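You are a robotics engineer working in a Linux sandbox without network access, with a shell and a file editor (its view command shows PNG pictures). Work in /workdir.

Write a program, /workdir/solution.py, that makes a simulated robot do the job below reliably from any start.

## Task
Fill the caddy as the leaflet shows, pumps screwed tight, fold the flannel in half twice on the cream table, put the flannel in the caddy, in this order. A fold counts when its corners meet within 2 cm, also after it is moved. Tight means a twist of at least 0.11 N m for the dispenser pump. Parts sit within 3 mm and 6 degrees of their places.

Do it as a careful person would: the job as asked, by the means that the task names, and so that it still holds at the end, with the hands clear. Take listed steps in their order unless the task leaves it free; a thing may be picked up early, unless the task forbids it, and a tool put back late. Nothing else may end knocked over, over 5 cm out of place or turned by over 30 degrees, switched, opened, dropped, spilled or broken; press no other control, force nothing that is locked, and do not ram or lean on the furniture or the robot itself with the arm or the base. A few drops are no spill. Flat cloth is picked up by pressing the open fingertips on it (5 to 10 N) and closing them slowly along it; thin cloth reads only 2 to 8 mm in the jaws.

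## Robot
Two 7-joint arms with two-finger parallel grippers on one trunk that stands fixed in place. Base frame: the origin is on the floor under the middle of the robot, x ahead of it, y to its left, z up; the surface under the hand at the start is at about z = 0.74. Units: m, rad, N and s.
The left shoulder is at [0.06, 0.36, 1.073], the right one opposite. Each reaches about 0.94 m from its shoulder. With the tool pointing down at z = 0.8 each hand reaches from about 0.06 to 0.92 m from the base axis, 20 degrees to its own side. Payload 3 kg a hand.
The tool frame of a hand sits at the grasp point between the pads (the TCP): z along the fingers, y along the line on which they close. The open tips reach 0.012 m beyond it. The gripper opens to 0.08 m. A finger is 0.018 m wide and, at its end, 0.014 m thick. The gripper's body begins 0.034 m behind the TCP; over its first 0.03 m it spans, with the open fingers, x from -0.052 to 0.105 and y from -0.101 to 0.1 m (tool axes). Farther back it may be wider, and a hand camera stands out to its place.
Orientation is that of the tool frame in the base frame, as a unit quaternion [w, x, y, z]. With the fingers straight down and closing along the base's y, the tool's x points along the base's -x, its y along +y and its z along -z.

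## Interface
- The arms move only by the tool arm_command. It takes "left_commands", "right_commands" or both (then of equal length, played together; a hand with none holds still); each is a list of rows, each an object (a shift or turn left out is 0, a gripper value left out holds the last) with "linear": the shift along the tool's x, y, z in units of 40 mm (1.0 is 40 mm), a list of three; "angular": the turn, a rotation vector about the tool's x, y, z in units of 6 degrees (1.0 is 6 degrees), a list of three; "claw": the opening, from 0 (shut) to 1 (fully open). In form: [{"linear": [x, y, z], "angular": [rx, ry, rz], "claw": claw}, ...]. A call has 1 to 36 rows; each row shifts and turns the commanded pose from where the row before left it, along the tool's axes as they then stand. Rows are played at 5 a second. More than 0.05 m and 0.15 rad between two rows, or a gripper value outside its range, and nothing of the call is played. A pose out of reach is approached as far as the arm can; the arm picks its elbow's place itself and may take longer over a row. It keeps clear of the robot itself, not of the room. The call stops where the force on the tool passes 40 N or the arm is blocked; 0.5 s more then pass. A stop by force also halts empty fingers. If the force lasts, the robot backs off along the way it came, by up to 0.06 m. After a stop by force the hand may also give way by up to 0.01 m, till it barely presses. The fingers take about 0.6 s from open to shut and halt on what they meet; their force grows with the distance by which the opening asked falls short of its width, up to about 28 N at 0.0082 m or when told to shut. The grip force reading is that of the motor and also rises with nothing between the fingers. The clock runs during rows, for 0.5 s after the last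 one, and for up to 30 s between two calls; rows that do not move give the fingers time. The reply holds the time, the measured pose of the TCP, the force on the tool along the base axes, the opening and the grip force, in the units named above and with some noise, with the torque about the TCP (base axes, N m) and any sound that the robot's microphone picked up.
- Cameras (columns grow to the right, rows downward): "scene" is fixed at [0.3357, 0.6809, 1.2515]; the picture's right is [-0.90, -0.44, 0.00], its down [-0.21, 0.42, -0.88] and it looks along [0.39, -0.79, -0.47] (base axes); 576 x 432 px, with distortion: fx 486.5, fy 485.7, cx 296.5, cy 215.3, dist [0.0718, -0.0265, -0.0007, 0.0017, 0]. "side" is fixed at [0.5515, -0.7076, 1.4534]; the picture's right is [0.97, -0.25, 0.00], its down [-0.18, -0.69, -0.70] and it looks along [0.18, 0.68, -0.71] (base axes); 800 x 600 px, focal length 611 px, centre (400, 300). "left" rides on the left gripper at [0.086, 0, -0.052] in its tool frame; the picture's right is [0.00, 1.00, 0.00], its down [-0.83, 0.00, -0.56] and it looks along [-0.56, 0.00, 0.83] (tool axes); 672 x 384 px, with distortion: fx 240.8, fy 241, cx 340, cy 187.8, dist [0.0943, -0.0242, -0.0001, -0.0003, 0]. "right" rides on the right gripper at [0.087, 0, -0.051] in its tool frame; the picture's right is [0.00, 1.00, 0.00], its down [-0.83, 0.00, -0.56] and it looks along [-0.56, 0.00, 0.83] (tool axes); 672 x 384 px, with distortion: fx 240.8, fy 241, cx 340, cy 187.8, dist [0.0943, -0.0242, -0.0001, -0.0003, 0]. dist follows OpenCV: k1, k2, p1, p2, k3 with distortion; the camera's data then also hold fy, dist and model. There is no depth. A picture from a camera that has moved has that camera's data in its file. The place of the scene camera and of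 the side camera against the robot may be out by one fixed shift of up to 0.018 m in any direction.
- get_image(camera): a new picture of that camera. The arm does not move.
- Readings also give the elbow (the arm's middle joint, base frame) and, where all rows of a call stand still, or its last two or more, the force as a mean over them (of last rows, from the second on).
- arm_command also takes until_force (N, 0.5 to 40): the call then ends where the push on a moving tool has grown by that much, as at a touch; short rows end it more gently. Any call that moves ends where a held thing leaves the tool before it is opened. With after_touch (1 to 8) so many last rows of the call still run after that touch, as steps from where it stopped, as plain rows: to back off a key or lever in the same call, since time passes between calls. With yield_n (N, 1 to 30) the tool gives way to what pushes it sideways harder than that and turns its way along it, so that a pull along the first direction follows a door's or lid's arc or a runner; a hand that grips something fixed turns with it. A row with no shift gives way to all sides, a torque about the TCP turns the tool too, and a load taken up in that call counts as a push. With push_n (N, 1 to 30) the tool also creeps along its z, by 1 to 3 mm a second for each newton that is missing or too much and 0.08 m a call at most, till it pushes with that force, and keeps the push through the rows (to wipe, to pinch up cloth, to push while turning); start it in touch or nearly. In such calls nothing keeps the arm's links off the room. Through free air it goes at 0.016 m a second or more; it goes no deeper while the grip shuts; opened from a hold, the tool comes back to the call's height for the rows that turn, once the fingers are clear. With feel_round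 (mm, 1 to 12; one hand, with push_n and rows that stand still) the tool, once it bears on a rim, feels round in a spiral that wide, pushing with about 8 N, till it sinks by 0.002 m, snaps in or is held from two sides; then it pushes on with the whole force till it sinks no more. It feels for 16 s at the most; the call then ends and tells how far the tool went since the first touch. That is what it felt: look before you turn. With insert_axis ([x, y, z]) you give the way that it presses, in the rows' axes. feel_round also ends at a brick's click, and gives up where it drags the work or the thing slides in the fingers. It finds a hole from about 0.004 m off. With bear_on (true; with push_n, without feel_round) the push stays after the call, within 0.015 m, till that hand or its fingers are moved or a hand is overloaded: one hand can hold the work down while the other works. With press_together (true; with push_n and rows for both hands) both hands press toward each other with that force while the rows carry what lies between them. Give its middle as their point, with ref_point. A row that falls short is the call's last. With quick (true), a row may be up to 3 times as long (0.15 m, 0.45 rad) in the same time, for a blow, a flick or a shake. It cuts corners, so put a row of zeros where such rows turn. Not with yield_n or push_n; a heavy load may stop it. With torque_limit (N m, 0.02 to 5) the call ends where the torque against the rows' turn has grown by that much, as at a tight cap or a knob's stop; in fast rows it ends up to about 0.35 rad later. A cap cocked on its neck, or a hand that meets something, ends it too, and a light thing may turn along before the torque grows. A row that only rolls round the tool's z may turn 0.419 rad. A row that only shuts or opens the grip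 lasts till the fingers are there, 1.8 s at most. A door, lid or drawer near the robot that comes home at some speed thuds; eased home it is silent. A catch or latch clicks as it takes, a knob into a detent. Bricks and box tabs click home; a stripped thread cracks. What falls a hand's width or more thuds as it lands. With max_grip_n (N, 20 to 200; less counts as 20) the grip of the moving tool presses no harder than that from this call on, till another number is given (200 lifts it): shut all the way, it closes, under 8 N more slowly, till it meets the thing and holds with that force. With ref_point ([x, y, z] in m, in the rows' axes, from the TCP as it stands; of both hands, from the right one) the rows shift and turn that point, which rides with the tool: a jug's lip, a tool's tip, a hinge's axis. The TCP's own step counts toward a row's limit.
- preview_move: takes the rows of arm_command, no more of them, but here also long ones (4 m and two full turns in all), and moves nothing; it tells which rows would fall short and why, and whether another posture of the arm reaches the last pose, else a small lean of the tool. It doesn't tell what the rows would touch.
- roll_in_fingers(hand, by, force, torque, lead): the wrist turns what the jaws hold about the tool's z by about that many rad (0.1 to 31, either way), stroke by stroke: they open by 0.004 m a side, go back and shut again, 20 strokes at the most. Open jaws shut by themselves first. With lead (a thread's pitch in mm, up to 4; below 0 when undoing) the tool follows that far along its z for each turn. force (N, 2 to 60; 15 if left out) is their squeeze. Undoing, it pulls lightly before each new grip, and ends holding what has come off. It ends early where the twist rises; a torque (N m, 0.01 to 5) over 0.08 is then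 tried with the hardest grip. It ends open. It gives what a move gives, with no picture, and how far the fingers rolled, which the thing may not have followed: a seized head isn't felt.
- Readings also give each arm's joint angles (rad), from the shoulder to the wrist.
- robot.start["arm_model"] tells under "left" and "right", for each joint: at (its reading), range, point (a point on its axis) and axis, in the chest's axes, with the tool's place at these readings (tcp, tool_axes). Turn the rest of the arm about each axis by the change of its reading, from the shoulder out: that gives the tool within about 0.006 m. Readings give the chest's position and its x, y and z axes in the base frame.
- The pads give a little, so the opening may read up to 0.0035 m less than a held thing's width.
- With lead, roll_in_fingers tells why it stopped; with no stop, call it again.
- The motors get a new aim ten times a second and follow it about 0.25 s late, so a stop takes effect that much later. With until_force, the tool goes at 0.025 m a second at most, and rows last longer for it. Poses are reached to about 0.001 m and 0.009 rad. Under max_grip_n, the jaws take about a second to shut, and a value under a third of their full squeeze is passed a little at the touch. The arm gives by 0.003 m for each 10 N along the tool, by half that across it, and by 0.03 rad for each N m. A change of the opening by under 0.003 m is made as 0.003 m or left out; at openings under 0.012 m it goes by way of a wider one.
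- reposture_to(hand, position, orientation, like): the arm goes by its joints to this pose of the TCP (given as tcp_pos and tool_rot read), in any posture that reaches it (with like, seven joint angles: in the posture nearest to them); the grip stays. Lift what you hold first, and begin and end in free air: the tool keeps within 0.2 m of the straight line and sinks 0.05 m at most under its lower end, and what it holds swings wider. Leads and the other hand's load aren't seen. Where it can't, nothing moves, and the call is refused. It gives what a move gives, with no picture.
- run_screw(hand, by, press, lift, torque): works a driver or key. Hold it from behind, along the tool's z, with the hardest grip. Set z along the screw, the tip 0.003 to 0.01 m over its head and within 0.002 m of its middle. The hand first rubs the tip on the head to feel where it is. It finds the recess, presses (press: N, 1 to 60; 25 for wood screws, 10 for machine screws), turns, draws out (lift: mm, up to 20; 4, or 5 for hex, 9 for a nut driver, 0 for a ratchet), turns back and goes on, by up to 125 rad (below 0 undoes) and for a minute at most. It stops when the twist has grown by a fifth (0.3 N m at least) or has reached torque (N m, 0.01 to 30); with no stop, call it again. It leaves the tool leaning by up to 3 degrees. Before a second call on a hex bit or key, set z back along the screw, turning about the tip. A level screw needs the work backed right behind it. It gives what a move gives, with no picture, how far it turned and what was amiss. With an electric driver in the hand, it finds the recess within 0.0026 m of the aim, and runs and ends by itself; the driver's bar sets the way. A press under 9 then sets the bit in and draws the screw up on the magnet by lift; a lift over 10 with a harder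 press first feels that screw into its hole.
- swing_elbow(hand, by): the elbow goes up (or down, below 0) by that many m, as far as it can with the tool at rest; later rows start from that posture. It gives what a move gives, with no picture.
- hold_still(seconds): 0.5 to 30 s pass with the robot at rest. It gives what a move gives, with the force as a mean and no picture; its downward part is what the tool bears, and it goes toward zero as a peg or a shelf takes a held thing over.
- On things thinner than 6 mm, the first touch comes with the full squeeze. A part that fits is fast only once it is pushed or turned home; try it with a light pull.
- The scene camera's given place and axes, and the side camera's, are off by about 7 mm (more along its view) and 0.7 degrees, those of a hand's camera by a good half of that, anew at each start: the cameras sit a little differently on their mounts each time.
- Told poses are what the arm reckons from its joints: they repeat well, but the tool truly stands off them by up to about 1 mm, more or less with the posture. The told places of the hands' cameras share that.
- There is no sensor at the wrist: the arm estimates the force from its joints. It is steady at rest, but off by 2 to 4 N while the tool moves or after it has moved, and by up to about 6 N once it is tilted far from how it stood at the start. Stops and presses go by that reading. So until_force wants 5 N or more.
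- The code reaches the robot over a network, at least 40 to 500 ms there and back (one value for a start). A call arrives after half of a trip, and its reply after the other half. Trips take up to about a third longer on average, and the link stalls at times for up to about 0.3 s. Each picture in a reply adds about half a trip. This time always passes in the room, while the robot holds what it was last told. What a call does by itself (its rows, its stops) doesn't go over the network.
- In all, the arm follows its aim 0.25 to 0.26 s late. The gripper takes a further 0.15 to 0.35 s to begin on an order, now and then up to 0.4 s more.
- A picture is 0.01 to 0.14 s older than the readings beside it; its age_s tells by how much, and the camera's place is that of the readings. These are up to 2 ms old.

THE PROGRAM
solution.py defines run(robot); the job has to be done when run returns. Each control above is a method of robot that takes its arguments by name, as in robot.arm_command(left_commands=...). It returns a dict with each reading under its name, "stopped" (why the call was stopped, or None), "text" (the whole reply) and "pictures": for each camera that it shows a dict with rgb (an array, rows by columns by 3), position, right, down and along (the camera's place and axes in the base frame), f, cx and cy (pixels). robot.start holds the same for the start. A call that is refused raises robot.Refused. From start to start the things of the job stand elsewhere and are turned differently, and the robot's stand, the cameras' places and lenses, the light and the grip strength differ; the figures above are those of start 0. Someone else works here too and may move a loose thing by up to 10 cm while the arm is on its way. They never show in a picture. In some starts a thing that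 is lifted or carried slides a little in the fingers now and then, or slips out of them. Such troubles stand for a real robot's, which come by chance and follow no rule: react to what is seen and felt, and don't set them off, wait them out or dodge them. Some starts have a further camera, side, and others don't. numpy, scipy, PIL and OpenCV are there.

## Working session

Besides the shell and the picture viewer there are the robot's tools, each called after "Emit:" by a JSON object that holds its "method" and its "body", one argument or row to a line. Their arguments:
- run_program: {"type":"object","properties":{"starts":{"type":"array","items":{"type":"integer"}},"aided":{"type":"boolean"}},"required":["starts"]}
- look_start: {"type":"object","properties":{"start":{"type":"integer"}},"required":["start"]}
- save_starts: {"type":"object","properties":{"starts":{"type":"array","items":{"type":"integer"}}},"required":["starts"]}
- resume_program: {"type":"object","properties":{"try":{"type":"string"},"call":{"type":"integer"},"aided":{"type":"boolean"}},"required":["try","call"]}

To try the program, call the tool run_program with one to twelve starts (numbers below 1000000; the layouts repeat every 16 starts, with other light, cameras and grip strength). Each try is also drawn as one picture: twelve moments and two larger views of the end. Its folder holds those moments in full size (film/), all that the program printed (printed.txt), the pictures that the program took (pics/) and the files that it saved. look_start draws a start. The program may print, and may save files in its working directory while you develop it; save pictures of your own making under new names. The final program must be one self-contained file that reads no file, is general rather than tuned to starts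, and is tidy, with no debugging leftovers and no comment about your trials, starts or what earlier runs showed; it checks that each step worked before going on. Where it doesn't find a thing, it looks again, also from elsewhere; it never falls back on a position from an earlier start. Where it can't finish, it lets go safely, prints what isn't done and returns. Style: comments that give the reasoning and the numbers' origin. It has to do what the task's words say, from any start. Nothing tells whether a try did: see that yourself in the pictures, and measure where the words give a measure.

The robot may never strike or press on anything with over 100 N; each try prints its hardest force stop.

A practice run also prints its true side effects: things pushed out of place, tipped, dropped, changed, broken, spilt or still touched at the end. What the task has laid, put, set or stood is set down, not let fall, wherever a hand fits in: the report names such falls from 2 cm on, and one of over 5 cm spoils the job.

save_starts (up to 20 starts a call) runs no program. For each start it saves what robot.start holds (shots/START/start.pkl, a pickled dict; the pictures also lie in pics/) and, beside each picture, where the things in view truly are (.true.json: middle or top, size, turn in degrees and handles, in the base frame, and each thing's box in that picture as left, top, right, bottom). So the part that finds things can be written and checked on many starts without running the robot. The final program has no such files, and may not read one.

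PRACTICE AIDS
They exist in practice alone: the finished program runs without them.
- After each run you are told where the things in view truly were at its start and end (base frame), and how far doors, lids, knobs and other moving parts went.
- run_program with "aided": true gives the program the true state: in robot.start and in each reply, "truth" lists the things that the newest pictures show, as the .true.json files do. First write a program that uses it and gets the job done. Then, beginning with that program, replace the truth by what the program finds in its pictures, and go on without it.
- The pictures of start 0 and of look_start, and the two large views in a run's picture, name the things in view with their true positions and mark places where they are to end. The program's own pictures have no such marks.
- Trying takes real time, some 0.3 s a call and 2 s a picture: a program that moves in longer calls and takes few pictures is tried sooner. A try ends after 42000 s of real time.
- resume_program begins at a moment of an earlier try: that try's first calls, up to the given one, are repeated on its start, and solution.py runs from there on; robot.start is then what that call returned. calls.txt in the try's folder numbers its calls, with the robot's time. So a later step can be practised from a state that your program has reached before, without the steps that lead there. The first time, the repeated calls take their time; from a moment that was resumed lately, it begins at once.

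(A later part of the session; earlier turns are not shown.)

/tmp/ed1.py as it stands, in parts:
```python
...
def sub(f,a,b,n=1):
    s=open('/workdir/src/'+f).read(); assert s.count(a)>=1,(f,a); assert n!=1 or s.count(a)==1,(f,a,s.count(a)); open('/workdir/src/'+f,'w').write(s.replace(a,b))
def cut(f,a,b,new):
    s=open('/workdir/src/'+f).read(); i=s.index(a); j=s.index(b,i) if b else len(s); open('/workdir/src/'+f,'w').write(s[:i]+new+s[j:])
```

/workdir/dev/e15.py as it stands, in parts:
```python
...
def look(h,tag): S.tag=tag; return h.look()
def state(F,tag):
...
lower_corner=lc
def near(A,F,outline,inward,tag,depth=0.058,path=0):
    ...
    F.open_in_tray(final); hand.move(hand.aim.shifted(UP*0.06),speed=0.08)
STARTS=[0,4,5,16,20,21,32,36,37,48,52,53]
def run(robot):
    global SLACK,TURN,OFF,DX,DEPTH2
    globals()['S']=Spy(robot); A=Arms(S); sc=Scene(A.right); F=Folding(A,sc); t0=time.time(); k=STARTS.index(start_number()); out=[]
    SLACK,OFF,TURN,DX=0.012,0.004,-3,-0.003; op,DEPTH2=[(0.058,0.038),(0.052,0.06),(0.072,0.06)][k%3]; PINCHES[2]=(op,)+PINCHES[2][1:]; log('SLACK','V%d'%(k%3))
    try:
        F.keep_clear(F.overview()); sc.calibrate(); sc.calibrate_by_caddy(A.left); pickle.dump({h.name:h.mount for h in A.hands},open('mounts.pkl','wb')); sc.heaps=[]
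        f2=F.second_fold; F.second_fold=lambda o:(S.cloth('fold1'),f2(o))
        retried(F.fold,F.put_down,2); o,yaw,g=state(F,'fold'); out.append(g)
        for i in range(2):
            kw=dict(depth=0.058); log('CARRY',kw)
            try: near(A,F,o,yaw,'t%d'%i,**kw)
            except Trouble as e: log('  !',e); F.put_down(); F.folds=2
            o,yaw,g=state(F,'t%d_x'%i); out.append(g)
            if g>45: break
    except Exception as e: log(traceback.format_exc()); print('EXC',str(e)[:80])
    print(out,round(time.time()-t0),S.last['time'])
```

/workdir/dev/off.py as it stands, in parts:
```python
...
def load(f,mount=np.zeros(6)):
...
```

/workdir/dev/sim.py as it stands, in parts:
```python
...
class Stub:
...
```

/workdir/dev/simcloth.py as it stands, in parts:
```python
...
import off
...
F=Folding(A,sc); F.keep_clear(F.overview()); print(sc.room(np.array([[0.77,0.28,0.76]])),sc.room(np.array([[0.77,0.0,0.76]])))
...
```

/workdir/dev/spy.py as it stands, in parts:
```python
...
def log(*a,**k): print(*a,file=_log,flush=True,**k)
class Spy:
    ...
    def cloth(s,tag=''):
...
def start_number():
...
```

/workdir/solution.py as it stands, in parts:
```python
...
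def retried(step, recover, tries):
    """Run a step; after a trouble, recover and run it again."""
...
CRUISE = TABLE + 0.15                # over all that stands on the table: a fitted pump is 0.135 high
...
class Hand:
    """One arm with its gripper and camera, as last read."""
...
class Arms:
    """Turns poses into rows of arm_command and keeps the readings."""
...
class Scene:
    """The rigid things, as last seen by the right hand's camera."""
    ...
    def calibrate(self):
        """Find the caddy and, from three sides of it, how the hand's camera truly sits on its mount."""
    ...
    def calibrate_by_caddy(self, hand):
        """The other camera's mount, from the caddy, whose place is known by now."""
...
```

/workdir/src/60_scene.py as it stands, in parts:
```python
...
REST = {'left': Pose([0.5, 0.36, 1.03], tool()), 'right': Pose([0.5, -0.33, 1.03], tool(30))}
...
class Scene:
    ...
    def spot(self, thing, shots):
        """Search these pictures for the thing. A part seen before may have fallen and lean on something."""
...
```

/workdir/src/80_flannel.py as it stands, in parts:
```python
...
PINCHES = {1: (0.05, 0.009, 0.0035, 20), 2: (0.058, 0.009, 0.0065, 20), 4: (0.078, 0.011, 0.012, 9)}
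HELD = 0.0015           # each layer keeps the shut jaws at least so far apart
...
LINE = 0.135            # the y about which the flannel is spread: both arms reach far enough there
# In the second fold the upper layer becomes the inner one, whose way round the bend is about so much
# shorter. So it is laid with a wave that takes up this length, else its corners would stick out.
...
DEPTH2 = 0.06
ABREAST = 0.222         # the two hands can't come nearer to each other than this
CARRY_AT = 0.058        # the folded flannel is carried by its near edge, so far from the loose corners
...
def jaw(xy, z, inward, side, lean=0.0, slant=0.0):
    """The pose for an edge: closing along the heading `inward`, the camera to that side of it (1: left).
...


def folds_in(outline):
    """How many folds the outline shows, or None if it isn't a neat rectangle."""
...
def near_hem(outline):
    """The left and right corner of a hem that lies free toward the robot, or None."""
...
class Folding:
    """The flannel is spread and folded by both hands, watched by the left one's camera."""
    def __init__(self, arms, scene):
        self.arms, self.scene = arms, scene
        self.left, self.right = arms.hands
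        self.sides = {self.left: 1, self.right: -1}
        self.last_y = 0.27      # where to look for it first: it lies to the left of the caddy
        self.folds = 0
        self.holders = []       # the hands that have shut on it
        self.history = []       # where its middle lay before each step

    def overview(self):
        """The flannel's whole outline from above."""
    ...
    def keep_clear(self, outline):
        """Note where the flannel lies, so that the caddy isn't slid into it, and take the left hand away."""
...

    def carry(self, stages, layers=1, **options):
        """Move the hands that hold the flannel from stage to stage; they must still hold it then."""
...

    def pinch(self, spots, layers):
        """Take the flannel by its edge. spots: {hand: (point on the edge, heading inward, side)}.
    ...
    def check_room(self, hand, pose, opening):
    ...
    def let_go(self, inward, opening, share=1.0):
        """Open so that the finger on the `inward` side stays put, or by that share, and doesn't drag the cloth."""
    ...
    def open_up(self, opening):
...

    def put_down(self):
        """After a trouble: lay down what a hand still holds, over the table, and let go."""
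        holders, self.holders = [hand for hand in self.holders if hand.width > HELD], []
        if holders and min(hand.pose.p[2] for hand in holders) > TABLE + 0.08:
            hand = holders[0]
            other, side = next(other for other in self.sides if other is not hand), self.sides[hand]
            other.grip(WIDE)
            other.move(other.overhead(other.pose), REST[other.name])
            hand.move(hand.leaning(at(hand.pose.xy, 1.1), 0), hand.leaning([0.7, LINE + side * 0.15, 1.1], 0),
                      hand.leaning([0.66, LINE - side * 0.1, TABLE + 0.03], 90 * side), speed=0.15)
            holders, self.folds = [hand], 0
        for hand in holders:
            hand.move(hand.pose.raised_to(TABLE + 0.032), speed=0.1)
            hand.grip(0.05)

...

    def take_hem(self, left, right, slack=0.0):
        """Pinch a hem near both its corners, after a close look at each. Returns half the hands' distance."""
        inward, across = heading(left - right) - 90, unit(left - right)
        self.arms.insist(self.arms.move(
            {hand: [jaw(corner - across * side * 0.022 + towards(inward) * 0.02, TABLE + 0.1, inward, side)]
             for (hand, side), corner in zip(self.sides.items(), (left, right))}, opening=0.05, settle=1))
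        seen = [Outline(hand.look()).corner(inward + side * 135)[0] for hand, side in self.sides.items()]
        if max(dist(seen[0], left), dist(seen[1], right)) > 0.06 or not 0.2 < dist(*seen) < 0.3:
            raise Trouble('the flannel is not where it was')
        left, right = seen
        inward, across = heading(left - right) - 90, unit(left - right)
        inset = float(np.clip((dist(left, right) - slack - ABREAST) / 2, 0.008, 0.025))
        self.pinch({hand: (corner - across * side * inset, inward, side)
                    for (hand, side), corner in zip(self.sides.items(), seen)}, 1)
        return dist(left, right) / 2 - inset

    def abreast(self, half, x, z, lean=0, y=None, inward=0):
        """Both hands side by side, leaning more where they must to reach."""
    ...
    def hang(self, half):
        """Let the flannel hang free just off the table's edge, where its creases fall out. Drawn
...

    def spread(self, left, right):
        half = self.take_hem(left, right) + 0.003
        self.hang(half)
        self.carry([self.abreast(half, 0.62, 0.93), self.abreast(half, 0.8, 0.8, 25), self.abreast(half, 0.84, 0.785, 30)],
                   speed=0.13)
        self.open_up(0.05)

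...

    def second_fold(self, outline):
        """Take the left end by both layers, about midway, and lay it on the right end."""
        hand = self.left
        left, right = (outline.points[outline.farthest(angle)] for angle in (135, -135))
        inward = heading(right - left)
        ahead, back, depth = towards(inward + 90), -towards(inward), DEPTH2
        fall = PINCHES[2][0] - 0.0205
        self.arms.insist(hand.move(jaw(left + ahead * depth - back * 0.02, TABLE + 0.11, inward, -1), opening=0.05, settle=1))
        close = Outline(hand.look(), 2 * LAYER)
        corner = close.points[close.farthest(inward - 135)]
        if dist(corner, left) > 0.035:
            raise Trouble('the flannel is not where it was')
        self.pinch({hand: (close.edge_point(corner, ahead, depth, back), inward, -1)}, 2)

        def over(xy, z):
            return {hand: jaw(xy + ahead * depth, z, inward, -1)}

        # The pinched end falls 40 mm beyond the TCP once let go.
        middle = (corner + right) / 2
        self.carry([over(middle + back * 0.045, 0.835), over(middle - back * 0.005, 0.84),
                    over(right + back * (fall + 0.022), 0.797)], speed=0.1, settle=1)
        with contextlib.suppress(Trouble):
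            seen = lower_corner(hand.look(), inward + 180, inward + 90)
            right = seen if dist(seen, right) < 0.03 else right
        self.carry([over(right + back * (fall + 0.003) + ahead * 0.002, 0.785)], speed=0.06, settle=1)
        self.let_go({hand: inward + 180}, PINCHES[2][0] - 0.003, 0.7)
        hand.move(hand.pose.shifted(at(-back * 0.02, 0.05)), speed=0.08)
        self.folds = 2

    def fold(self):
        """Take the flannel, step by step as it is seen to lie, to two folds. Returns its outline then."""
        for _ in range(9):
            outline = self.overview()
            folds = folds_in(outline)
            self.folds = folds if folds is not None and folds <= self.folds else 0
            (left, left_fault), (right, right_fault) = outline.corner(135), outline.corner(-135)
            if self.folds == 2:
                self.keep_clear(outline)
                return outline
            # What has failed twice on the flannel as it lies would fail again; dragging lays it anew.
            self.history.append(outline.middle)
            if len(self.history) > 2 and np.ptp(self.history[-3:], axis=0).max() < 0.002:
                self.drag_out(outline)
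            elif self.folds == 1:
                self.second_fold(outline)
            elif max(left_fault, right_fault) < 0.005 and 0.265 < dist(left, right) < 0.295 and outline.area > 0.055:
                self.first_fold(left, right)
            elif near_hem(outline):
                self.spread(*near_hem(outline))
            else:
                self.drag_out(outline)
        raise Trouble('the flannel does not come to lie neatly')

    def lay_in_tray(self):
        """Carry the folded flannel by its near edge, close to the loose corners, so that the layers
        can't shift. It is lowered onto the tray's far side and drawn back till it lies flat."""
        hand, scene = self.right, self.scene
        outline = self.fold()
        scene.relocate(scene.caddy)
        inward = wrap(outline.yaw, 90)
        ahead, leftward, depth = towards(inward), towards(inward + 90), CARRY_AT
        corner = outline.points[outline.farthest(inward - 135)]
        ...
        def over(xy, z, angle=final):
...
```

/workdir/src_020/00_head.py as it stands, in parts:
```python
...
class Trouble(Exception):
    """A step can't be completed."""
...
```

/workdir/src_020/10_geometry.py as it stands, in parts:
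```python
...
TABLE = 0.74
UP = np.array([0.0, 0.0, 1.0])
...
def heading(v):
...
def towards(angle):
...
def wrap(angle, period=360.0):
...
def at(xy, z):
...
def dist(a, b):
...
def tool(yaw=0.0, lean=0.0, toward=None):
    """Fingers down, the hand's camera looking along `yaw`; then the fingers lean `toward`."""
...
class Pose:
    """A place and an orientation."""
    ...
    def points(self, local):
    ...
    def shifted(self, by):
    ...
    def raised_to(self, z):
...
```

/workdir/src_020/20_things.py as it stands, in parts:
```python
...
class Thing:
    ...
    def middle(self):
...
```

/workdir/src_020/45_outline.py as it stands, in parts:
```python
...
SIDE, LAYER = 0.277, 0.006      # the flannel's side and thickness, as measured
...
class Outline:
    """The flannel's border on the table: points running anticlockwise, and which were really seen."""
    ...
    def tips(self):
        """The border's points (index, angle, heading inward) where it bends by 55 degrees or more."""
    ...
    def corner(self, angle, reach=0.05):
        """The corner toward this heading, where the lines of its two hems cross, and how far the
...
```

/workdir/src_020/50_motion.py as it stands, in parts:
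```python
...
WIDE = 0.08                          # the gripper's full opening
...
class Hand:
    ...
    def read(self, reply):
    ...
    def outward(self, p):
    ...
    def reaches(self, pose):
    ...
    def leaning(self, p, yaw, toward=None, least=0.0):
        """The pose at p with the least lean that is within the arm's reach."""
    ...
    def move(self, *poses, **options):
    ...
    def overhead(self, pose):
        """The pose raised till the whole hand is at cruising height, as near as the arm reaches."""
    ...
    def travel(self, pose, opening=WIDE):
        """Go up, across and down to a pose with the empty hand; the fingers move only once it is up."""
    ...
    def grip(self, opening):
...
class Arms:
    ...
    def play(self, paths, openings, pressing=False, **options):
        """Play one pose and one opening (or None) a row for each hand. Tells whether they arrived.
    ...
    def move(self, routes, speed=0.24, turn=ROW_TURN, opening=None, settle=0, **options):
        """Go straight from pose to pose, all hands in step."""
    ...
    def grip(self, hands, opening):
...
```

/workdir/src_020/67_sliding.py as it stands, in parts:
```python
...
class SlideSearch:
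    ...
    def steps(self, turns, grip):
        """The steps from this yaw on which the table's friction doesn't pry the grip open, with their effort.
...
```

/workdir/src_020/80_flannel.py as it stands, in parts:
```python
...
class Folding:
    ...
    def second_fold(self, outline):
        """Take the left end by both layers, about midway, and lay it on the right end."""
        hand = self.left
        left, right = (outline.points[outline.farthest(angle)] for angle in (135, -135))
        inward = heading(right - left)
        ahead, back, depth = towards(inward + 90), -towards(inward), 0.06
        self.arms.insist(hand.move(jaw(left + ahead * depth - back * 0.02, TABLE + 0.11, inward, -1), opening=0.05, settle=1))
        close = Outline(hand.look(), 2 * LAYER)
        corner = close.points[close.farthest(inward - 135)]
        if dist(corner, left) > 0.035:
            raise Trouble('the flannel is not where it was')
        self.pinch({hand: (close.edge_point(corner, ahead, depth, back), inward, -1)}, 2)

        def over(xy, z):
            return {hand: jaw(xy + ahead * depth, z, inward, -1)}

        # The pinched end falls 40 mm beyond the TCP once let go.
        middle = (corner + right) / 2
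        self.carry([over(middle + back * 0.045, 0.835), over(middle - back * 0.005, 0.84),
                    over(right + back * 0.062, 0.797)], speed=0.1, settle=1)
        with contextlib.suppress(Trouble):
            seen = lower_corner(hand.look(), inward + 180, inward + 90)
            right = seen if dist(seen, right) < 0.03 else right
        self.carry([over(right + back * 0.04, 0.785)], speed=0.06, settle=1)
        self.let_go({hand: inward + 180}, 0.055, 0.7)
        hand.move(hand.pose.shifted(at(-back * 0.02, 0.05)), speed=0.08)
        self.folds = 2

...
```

View /workdir/v/a.png

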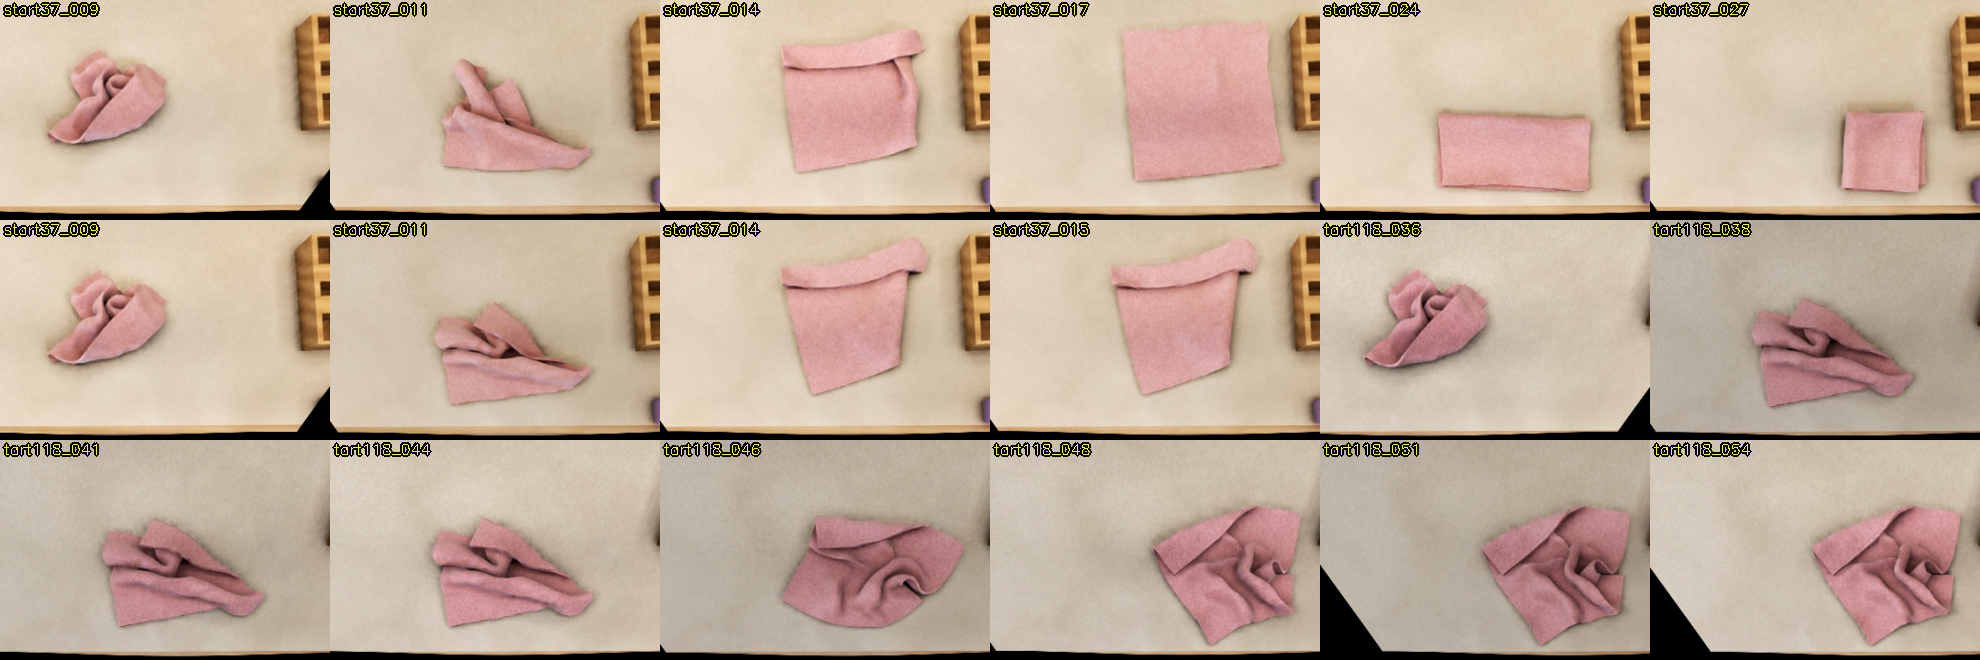

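```bash
cd /workdir; cat > /tmp/e.py <<'EOF'
exec(open('/tmp/ed1.py').read())
f='80_flannel.py'
cut(f,"# In the second fold the upper layer","ABREAST =",'''# In the second fold the upper layer becomes the inner one, whose way round the bend is shorter by pi
# times the layers' spacing. It is laid with a wave that takes up about that length, else its corner
# would stick out by more than 2 cm.
SLACK = 0.019
''')
sub(f,"        self.history = []       # where its middle lay before each step\n","        self.steps = []         # what has been tried on it\n")
sub(f,"-towards(inward), DEPTH2\n        fall = PINCHES[2][0] - 0.0205\n","-towards(inward), 0.06\n")
sub(f,"over(right + back * (fall + 0.022), 0.797)","over(right + back * 0.062, 0.797)")
sub(f,"over(right + back * (fall + 0.003) + ahead * 0.002, 0.785)","over(right + back * 0.04 + ahead * 0.003, 0.785)")
sub(f,"self.let_go({hand: inward + 180}, PINCHES[2][0] - 0.003, 0.7)","self.let_go({hand: inward + 180}, 0.055, 0.7)")
cut(f,"    def spread(self, left, right):","    def second_fold(",'''    def spread(self, outline):
        """Lay the flannel out flat, held by its near hem."""
        half = self.take_hem(*near_hem(outline)) + 0.003
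        self.hang(half)
        self.carry([self.abreast(half, 0.62, 0.93), self.abreast(half, 0.8, 0.8, 25), self.abreast(half, 0.84, 0.785, 30)],
                   speed=0.13)
        self.open_up(0.05)

    def first_fold(self, outline):
        """Lay the flannel out from its hem till the other hem lies on the table, then bring the held
        one back onto that. The last 6 cm go by two looks at the lower corners."""
        half = self.take_hem(outline.corner(135)[0], outline.corner(-135)[0], SLACK) + 0.0015
        self.hang(half)
        self.carry([self.abreast(half, 0.62, 0.93), self.abreast(half, 0.812, 0.84, 20), self.abreast(half, 0.715, 0.8)],
                   speed=0.12, settle=1)
        for short, z in ((0.018, 0.778), (0.0, 0.775)):
            left, right = (lower_corner(hand.look(), 0, -90 * side) for hand, side in self.sides.items())
            inward = heading(left - right) - 90
            if abs(dist(left, right) - SIDE) > 0.03 or abs(wrap(inward)) > 20:
                raise Trouble('the lower hem does not lie flat')
            # Once let go, the pinched hem falls 37 mm in front of the TCP. The slack is given at the left
            # end, which is folded next; that shift skews the flap by 3.5 degrees, so the hands turn against it.
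            x, y = (left + right) / 2 + towards(inward) * (0.037 + short) - towards(inward + 90) * (SLACK / 2 + 0.004)
            self.carry([self.abreast(half - SLACK / 2, x, z, 0, y, inward - 3.5)], speed=0.07, settle=1)
        self.let_go({hand: inward for hand in self.sides}, 0.045)
        self.folds = 1

''')
cut(f,"    def fold(self):","    def lay_in_tray(",'''    def next_step(self, outline):
        """The step that suits the flannel as it lies. Where one has not helped (a drag once, the
        others twice running), it would not help again, and the flannel is laid anew."""
        (left, left_fault), (right, right_fault) = outline.corner(135), outline.corner(-135)
        if self.folds == 1:
            step = self.second_fold
        elif max(left_fault, right_fault) < 0.005 and 0.265 < dist(left, right) < 0.295 and outline.area > 0.055:
            step = self.first_fold
        else:
            step = self.spread if near_hem(outline) else self.drag_out
        runs = 1 if step == self.drag_out else 2
        return self.lay_anew if self.steps[-runs:] == [step] * runs else step

    def fold(self):
        """Take the flannel, step by step as it is seen to lie, to two folds. Returns its outline then."""
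        for _ in range(9):
            outline = self.overview()
            folds = folds_in(outline)
            self.folds = folds if folds is not None and folds <= self.folds else 0
            if self.folds == 2:
                self.keep_clear(outline)
                return outline
            self.steps.append(self.next_step(outline))
            self.steps[-1](outline)
        raise Trouble('the flannel does not come to lie neatly')

''')
cut(f,"    def put_down(self):","    def take_hem(",'''    def trail(self, hand):
        """Lift the flannel till it hangs from one hand, and lay it down from the near side outward. What
        hangs lowest is always a corner; that ends nearest to the robot."""
        side, self.folds, self.last_y = self.sides[hand], 0, LINE + self.sides[hand] * 0.1
        way = ((0.62, 0.27, 1.1), (0.68, 0.2, 0.93), (0.74, 0.09, 0.82), (0.82, -0.03, 0.775))
        self.carry([{hand: hand.leaning(at(hand.pose.xy, 1.05), hand.pose.yaw)}]
                   + [{hand: hand.leaning([x, LINE + side * y, z], 0)} for x, y, z in way], speed=0.15)
        self.open_up(0.06)

    def put_down(self):
        """After a trouble: lay down what a hand still holds, over the table, and let go."""
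        holders, self.holders = [hand for hand in self.holders if hand.width > HELD], []
        if holders and min(hand.pose.p[2] for hand in holders) > TABLE + 0.08:
            hand = holders[0]
            other, side = next(other for other in self.sides if other is not hand), self.sides[hand]
            other.grip(WIDE)
            other.move(other.overhead(other.pose), REST[other.name])
            hand.move(hand.leaning(at(hand.pose.xy, 1.1), 0), hand.leaning([0.7, LINE + side * 0.15, 1.1], 0),
                      hand.leaning([0.66, LINE - side * 0.1, TABLE + 0.03], 90 * side), speed=0.15)
            holders, self.folds = [hand], 0
        for hand in holders:
            hand.move(hand.pose.raised_to(TABLE + 0.032), speed=0.1)
            hand.grip(0.05)

    def lay_anew(self, outline):
        """Pinch the flannel at a point of its border, another each time, and trail it out."""
        hand = self.left
        spots = [(outline.points[k], inward, 1 if abs(wrap(inward - 90)) < 100 else -1) for k, _, inward in outline.tips()]
        spots.sort(key=lambda spot: dist(spot[0], hand.shoulder))
        spots = [spot for spot in spots if hand.reaches(jaw(spot[0], TABLE, *spot[1:]))] or spots[:1]
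        if not spots:
            raise Trouble('no corner of the flannel is in view')
        point, inward, side = spots[(self.steps.count(self.lay_anew) - 1) % len(spots)]
        hand.travel(hand.leaning(at(point, TABLE + 0.11), inward - 90 * side), 0.05)
        self.pinch({hand: (point, inward, side)}, 1)
        self.trail(hand)

    def drag_out(self, outline):
        """Take a heap by its sharpest near corner and drag that along the table's edge, past the
        middle. The cloth trails out behind it, with a hem toward the robot."""
        hand, options = self.left, []
        for k, angle, inward in outline.tips():
            tip, yaw = outline.points[k], heading(outline.middle - outline.points[k]) + 6
            poses = [Pose(at(tip + towards(inward) * 0.023, TABLE + 0.0135 + slant * 1e-4), tool(yaw + turn, slant, yaw))
                     for slant in range(0, 31, 5) for turn in (0, 180)]
            options += [(angle + 400 * tip[0], tip, pose) for pose in poses if hand.reaches(pose)][:1]
        if not options:
            raise Trouble('no corner of the flannel is within reach')
        _, tip, pose = min(options, key=lambda option: option[0])
        self.check_room(hand, pose, 0.04)
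        hand.travel(pose.raised_to(TABLE + 0.09), 0.04)
        if np.linalg.norm(Outline(hand.look()).points - tip, axis=1).min() > 0.012:
            raise Trouble('the flannel is not where it was')
        hand.move(pose.shifted(UP * 0.0145), settle=1)
        hand.move(pose, speed=0.04, settle=1, pressing=True)
        self.holders = [hand]
        # Rows that move a hair keep their 0.2 s, so the fingers close along the cloth in 1.2 s.
        if not self.arms.play({hand: [pose.shifted(UP * 0.0003 * (k % 2)) for k in range(8)]},
                              [*np.linspace(0.04, 0.0, 7)[1:], None, None], pressing=True):
            hand.grip(0.0)
        way = ((max(tip[0] - 0.022, 0.645), tip[1] - 0.005, -30), (0.645, LINE + 0.195, 30),
               (0.645, LINE + 0.09, 80), (0.66, LINE - 0.11, 100))
        self.last_y = LINE
        self.carry([{hand: hand.leaning([x, y, TABLE + 0.025], yaw)} for x, y, yaw in way], speed=0.15)
        self.open_up(0.06)

''')
EOF
python3 /tmp/e.py; cat src/10_geometry.py src/00_head.py; grep -n "^REST" src/*.py
```

```text
# ---------------------------------------------------------------------------------------------
# Geometry. Lengths are in m; headings, yaws and leans are in degrees.
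# ---------------------------------------------------------------------------------------------
TABLE = 0.74
UP = np.array([0.0, 0.0, 1.0])


def unit(v):
    return np.asarray(v, float) / np.linalg.norm(v)


def heading(v):
    return math.degrees(math.atan2(v[1], v[0]))


def towards(angle):
    return np.array([math.cos(math.radians(angle)), math.sin(math.radians(angle))])


def wrap(angle, period=360.0):
    return (angle + period / 2) % period - period / 2


def at(xy, z):
    return np.array([xy[0], xy[1], z])


def dist(a, b):
    return float(np.linalg.norm(np.subtract(a, b)))


def rotation(vector):
    return Rotation.from_rotvec(vector).as_matrix()


def rotvec(matrix):
    return Rotation.from_matrix(matrix).as_rotvec()


def yawed(angle):
    (c, s) = towards(angle)
    return np.array([[c, -s, 0.0], [s, c, 0.0], [0.0, 0.0, 1.0]])


def tipped(lean, toward):
    """The turn that swings a thing's lower end by `lean` toward the heading `toward`."""
    return rotation(at(towards(toward - 90), 0.0) * math.radians(lean))


def tool(yaw=0.0, lean=0.0, toward=None):
    """Fingers down, the hand's camera looking along `yaw`; then the fingers lean `toward`."""
    return tipped(lean, yaw if toward is None else toward) @ yawed(yaw) @ np.diag([-1.0, 1.0, -1.0])


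def box_corners(low, high):
    return np.array(list(itertools.product(*zip(low, high))), float)


class Pose:
    """A place and an orientation."""

    def __init__(self, p, R):
        self.p, self.R = np.array(p, float), np.array(R, float)

    @classmethod
    def standing(cls, x, y, yaw, z=TABLE):
        return cls([x, y, z], yawed(yaw))

    def __matmul__(self, other):
        return Pose(self.points(other.p), self.R @ other.R)

    def points(self, local):
        return np.asarray(local, float) @ self.R.T + self.p

    def local(self, points):
        return (np.asarray(points, float) - self.p) @ self.R

    def inverse(self):
        return Pose(-self.p @ self.R, self.R.T)

    def shifted(self, by):
        return Pose(self.p + by, self.R)

    def raised_to(self, z):
        return Pose(at(self.p, z), self.R)

    def turned(self, angle):
        return Pose(self.p, self.R @ yawed(angle))

    def nudged(self, step):
        """Shifted by step[:3] and turned by step[3:] (rad), both along its own axes."""
        return self @ Pose(step[:3], rotation(step[3:]))

    def between(self, other, share):
        return Pose(self.p + (other.p - self.p) * share,
                    self.R @ rotation(rotvec(self.R.T @ other.R) * share))

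    def angle_to(self, other):
        return math.degrees(np.linalg.norm(rotvec(self.R.T @ other.R)))

    @property
    def xy(self):
        return self.p[:2]

    @property
    def yaw(self):
        return heading(self.R[:, 0])


"""Fill the basin caddy as its leaflet shows, fold the flannel twice and lay it in the tray."""
import collections
import contextlib
import functools
import heapq
import itertools
import math

import cv2
import numpy as np
from scipy.optimize import least_squares
from scipy.spatial.transform import Rotation


class Trouble(Exception):
    """A step can't be completed."""


def retried(step, recover, tries):
    """Run a step; after a trouble, recover and run it again."""
    for attempt in range(tries):
        try:
            if attempt:
                recover()
            return step()
        except Trouble as trouble:
            if attempt == tries - 1:
                raise
            print('Trying again:', trouble)


src/60_scene.py:11:REST = {'left': Pose([0.5, 0.36, 1.03], tool()), 'right': Pose([0.5, -0.33, 1.03], tool(30))}
```

```bash
cd /workdir; cat > /tmp/e.py <<'EOF'
exec(open('/tmp/ed1.py').read())
f='80_flannel.py'
cut(f,"    def trail(self, hand):","    def put_down(self):","")
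cut(f,"    def lay_anew(self, outline):","    def drag_out(",'''    def lay_anew(self, outline):
        """Lift the flannel by a tip, another each time, till it hangs, and lay it down away from the
        robot. What hangs lowest is always a corner, and that ends nearest, ready to be dragged."""
        hand = self.left
        spots = [(outline.points[k], inward, 1 if wrap(inward) > 0 else -1) for k, _, inward in outline.tips()]
        spots.sort(key=lambda spot: dist(spot[0], hand.shoulder[:2]))
        spots = [spot for spot in spots if hand.reaches(jaw(spot[0], TABLE, *spot[1:]))] or spots[:1]
        if not spots:
            raise Trouble('no corner of the flannel is in view')
        point, inward, side = spots[(self.steps.count(self.lay_anew) - 1) % len(spots)]
        hand.travel(hand.leaning(at(point, TABLE + 0.11), inward - 90 * side), 0.05)
        self.pinch({hand: (point, inward, side)}, 1)
        self.folds, self.last_y = 0, LINE + 0.1
        way = ([0.62, LINE + 0.27, 1.1], [0.68, LINE + 0.2, 0.93], [0.74, LINE + 0.09, 0.82], [0.82, LINE - 0.03, 0.775])
        self.carry([{hand: hand.pose.raised_to(CRUISE)}] + [{hand: hand.leaning(p, 0)} for p in way], speed=0.15)
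        self.open_up(0.06)

''')
s=open('/workdir/dev/e15.py').read()
s=s[:s.index('STARTS=')]+'''
STARTS=[0,4,5,16,20,21,32,36,37,48,52,53]
def scramble(A,F,rng,lift):
    o=F.overview(); h=A.left
    p=o.middle+rng.uniform(-0.04,0.04,2); p[0]=min(p[0],0.76); yaw=rng.uniform(-70,70)
    pose=h.leaning(at(p,TABLE+0.014),yaw); h.travel(pose.raised_to(0.83),0.07)
    h.move(pose,speed=0.05,settle=1,until_force=12); h.grip(0.0); log('scramble width',h.width)
    q=np.array([rng.uniform(0.68,0.76),rng.uniform(0.1,0.3)]); y2=rng.uniform(-80,80)
    h.move(h.pose.raised_to(TABLE+lift),h.leaning(at(q,TABLE+lift),y2),h.leaning(at(q+[0,rng.uniform(-0.06,0.06)],TABLE+0.05),y2),speed=0.15); h.grip(0.06); F.folds=0
class Enough(Exception): pass
def run(robot):
    globals()['S']=Spy(robot); A=Arms(S); sc=Scene(A.right); F=Folding(A,sc); t0=time.time(); k=STARTS.index(start_number()); out=[]; rng=np.random.default_rng(k+SEED)
    log('SLACK','V%d'%(k%4))
    try:
        F.keep_clear(F.overview()); sc.calibrate(); sc.calibrate_by_caddy(A.left); pickle.dump({h.name:h.mount for h in A.hands},open('mounts.pkl','wb')); sc.heaps=[]
        if k%4>=1: F.drag_out(F.overview())
        if k%4>=2: F.spread(F.overview())
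        if k%4>=3: F.first_fold(F.overview())
        scramble(A,F,rng,[0.3,0.12,0.25][k//4])
        ns=F.next_step
        def next_step(o):
            st=ns(o); log('STEP',st.__name__,'shot',S.n); S.cloth('fold1' if st.__name__=='second_fold' else 'before')
            if len(F.steps)>=14: raise Enough()
            return st
        F.next_step=next_step
        retried(F.fold,F.put_down,7); o,yaw,g=state(F,'fold'); out.append(g)
        log('CARRY',dict(depth=0.058)); near(A,F,o,yaw,'t0'); o,yaw,g=state(F,'t0_x'); out.append(g)
    except Exception as e: log(traceback.format_exc()); print('EXC',repr(e)[:80])
    print(''.join(s.__name__[:2]+' ' for s in F.steps),out,round(time.time()-t0),S.last['time'])
SEED=0
'''
open('/workdir/dev/e16.py','w').write(s)
EOF
python3 /tmp/e.py; cat src/[0-9]*.py dev/spy.py dev/e16.py > solution.py;  ./py dev/simcloth.py 0 | tail -2 | cut -c1-100; cat dev/sim.py | head -60
cat > /tmp/a.py <<'EOF'
from sim import *
import off
for f in ('020_start118/shot_038','020_start118/shot_046','020_start118/shot_048','025_start37/shot_014','028_start37/shot_009','028_start37/shot_024'):
    s=load('/workdir/runs/'+f+'.pkl'); Hand.look=lambda h:s
    st=Stub(0); A=st.A=Arms(st); sc=st.sc=Scene(A.right); st.sliding=True; st.w=0.007; F=Folding(A,sc); o=Outline(s); r=[]
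    for i in range(3):
        F.steps.append(F.lay_anew)
        try: F.lay_anew(o); r.append('ok')
        except Trouble as e: r.append(str(e))
    try: F.drag_out(o); r.append('ok')
    except Trouble as e: r.append(str(e))
    print(f,F.next_step(o).__name__,r,len(st.notes),[n for n in st.notes if n[0]!='FAR' or n[2]>0.699 or abs(n[3])>135][:3])
EOF
./py /tmp/a.py
```

```text
end pose diff [-21.6   -6.05  31.92] 6.7
[('FAR', array([0.66, 0.08, 0.77]), 0.578, 119), ('FAR', array([0.66, 0.05, 0.77]), 0.592, 124), ('F
# kinematic stub with perfect perception, for the rigid steps: tests planning, reach and collisions
import sys,pickle,json,glob,time,os,io,contextlib
from off import *
import off; off.ROLL=19
def layout(k):
    if k<16:
        T={}
        for f in glob.glob(f'/workdir/shots/{k}/pics/*.true.json'):
            d=json.load(open(f)); d=d['things'] if isinstance(d,dict) else d
            T.update({t['name']:t for t in d if 'centre' in t})
        T.setdefault('pump holder',dict(centre=[0.65,-0.45],yaw=-100))
        return [Pose.standing(*T[n]['centre'][:2],T[n]['yaw']) for n in('caddy','soap bar','hand wash bottle','hand lotion bottle','pump holder')]
    r=np.random.RandomState(k); U=r.uniform
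    while True:
        P=[Pose.standing(U(.79,.855),U(-.35,-.17),U(-120,-60)),Pose.standing(U(.595,.73),U(-.23,0),U(-33,33)),Pose.standing(U(.595,.73),U(-.225,-.1),U(-122,-58)),Pose.standing(U(.6,.68),U(-.33,-.275),U(-122,-53)),Pose.standing(U(.6,.725),U(-.505,-.39),U(-122,-60))]
        W=[Thing(b,p) for b,p in zip((CADDY,SOAP,WASH,LOTION,HOLDER),P)]
        if all(max(a.gap(b.pose.points(b.body.skin)),b.gap(a.pose.points(a.body.skin)))>0.012 for a,b in itertools.combinations(W,2)): return P
class Stub:
    class Refused(Exception): pass
    def __init__(s,k):
        s.start=pickle.load(open(f'/workdir/shots/{k%16}/start.pkl','rb')); s.s={a:b for a,b in s.start.items() if a!='pictures'}; s.notes=[]; s.low=(1,None); s.w=0.0
    def arm_command(s,**kw):
        for h in('left','right'):
            rows=kw.get(h+'_commands')
            if not rows: continue
            q=s.s[h+'_tool_rot']; R=Rotation.from_quat(list(q[1:])+[q[0]]).as_matrix(); p=np.array(s.s[h+'_tcp_pos']); hand=getattr(s.A,h)
            for r in rows:
                l=np.array(r['linear'])*.04; a=np.radians(np.array(r['angular'])*6); assert np.linalg.norm(l)<=.05 and np.linalg.norm(a)<=.15
                p=p+R@l; R=R@rotation(a); P=Pose(p,R)
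                if 'claw' in r: s.s[h+'_grip_width']=r['claw']*.08 if r['claw']>0 else s.w
                if hand.stretch(P)>0.70 or not -116<hand.twist(P)*(1 if h=='right' else -1)<175: s.notes.append(('FAR',p.round(3),round(hand.stretch(P),3),round(hand.twist(P))))
                if h=='right' and s.sc.caddy.pose is not None and not s.sliding:
                    ro=s.sc.room(P.points(gripper(round(s.s[h+'_grip_width'],3))),*([s.F.carried[0]] if s.F.carried else s.skip))
                    if ro<s.low[0]: s.low=(ro,p.round(3))
            q=Rotation.from_matrix(R).as_quat(); s.s[h+'_tool_rot']=[q[3],*q[:3]]; s.s[h+'_tcp_pos']=p; n=len(rows)
        s.s['time']+=n*.2+.8
        return dict(s.s)
    def roll_in_fingers(s,**k): s.s['right_grip_width']=0.048; return {**s.s,'fingers rolled':18.8,'stopped':'the twist at the wrist rose'}
Hand.look=lambda s:None
Scene.confirm=lambda s,t,sh:True
Scene.missing=lambda s,sh:[]
Scene.locate=lambda s,t:None
Filling.refit_in_hand=lambda s,sh,any_way:None
Filling.seen_down=lambda s,p,b:(s.hand.travel(s.hand.overhead(s.hand.pose)),True)[1]
def one(k,prep=None):
    st=Stub(k); A=st.A=Arms(st); sc=st.sc=Scene(A.right); F=st.F=Filling(A,sc); st.skip=[]; st.sliding=False; out=[]
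    for t,p in zip(sc.things,layout(k)): t.pose=p
    for t,x in zip(sc.pumps,(-0.03,0.03)): t.pose=sc.holder.pose@Pose.standing(x,0,0,0.075)
    sc.home=sc.caddy.pose; sc.heaps=[Thing(Body('f','pink',[Prism(rectangle(0.2,0.22),0,0.04)]),Pose.standing(0.77,0.28,0))]
    g=F.grasp
    def grasp(t,held,op,w):
        st.w=w; st.skip=[t]; r=g(t,held,op,w); st.sliding=t is sc.caddy; P=A.right.pose
        if not st.sliding: out.append('%s %d/%d'%(t.body.name[-4:],tilt_of(P),A.right.twist(P)))
        return r
    F.grasp=grasp; sl=F.slide
    sa=F.set_aside
    def aside(t):
        r=sa(t); out.append('ASIDE' if r else 'noaside'); return r
    F.set_aside=aside
    pd=F.planner.drag
020_start118/shot_038 spread ['ok', 'ok', 'ok', 'ok'] 4 []
020_start118/shot_046 drag_out ['ok', 'ok', 'ok', 'ok'] 4 []
020_start118/shot_048 drag_out ['ok', 'ok', 'ok', 'ok'] 4 []
025_start37/shot_014 drag_out ['ok', 'ok', 'ok', 'ok'] 4 []
028_start37/shot_009 drag_out ['ok', 'ok', 'ok', 'ok'] 4 []
028_start37/shot_024 spread ['ok', 'ok', 'ok', 'ok'] 4 []
```

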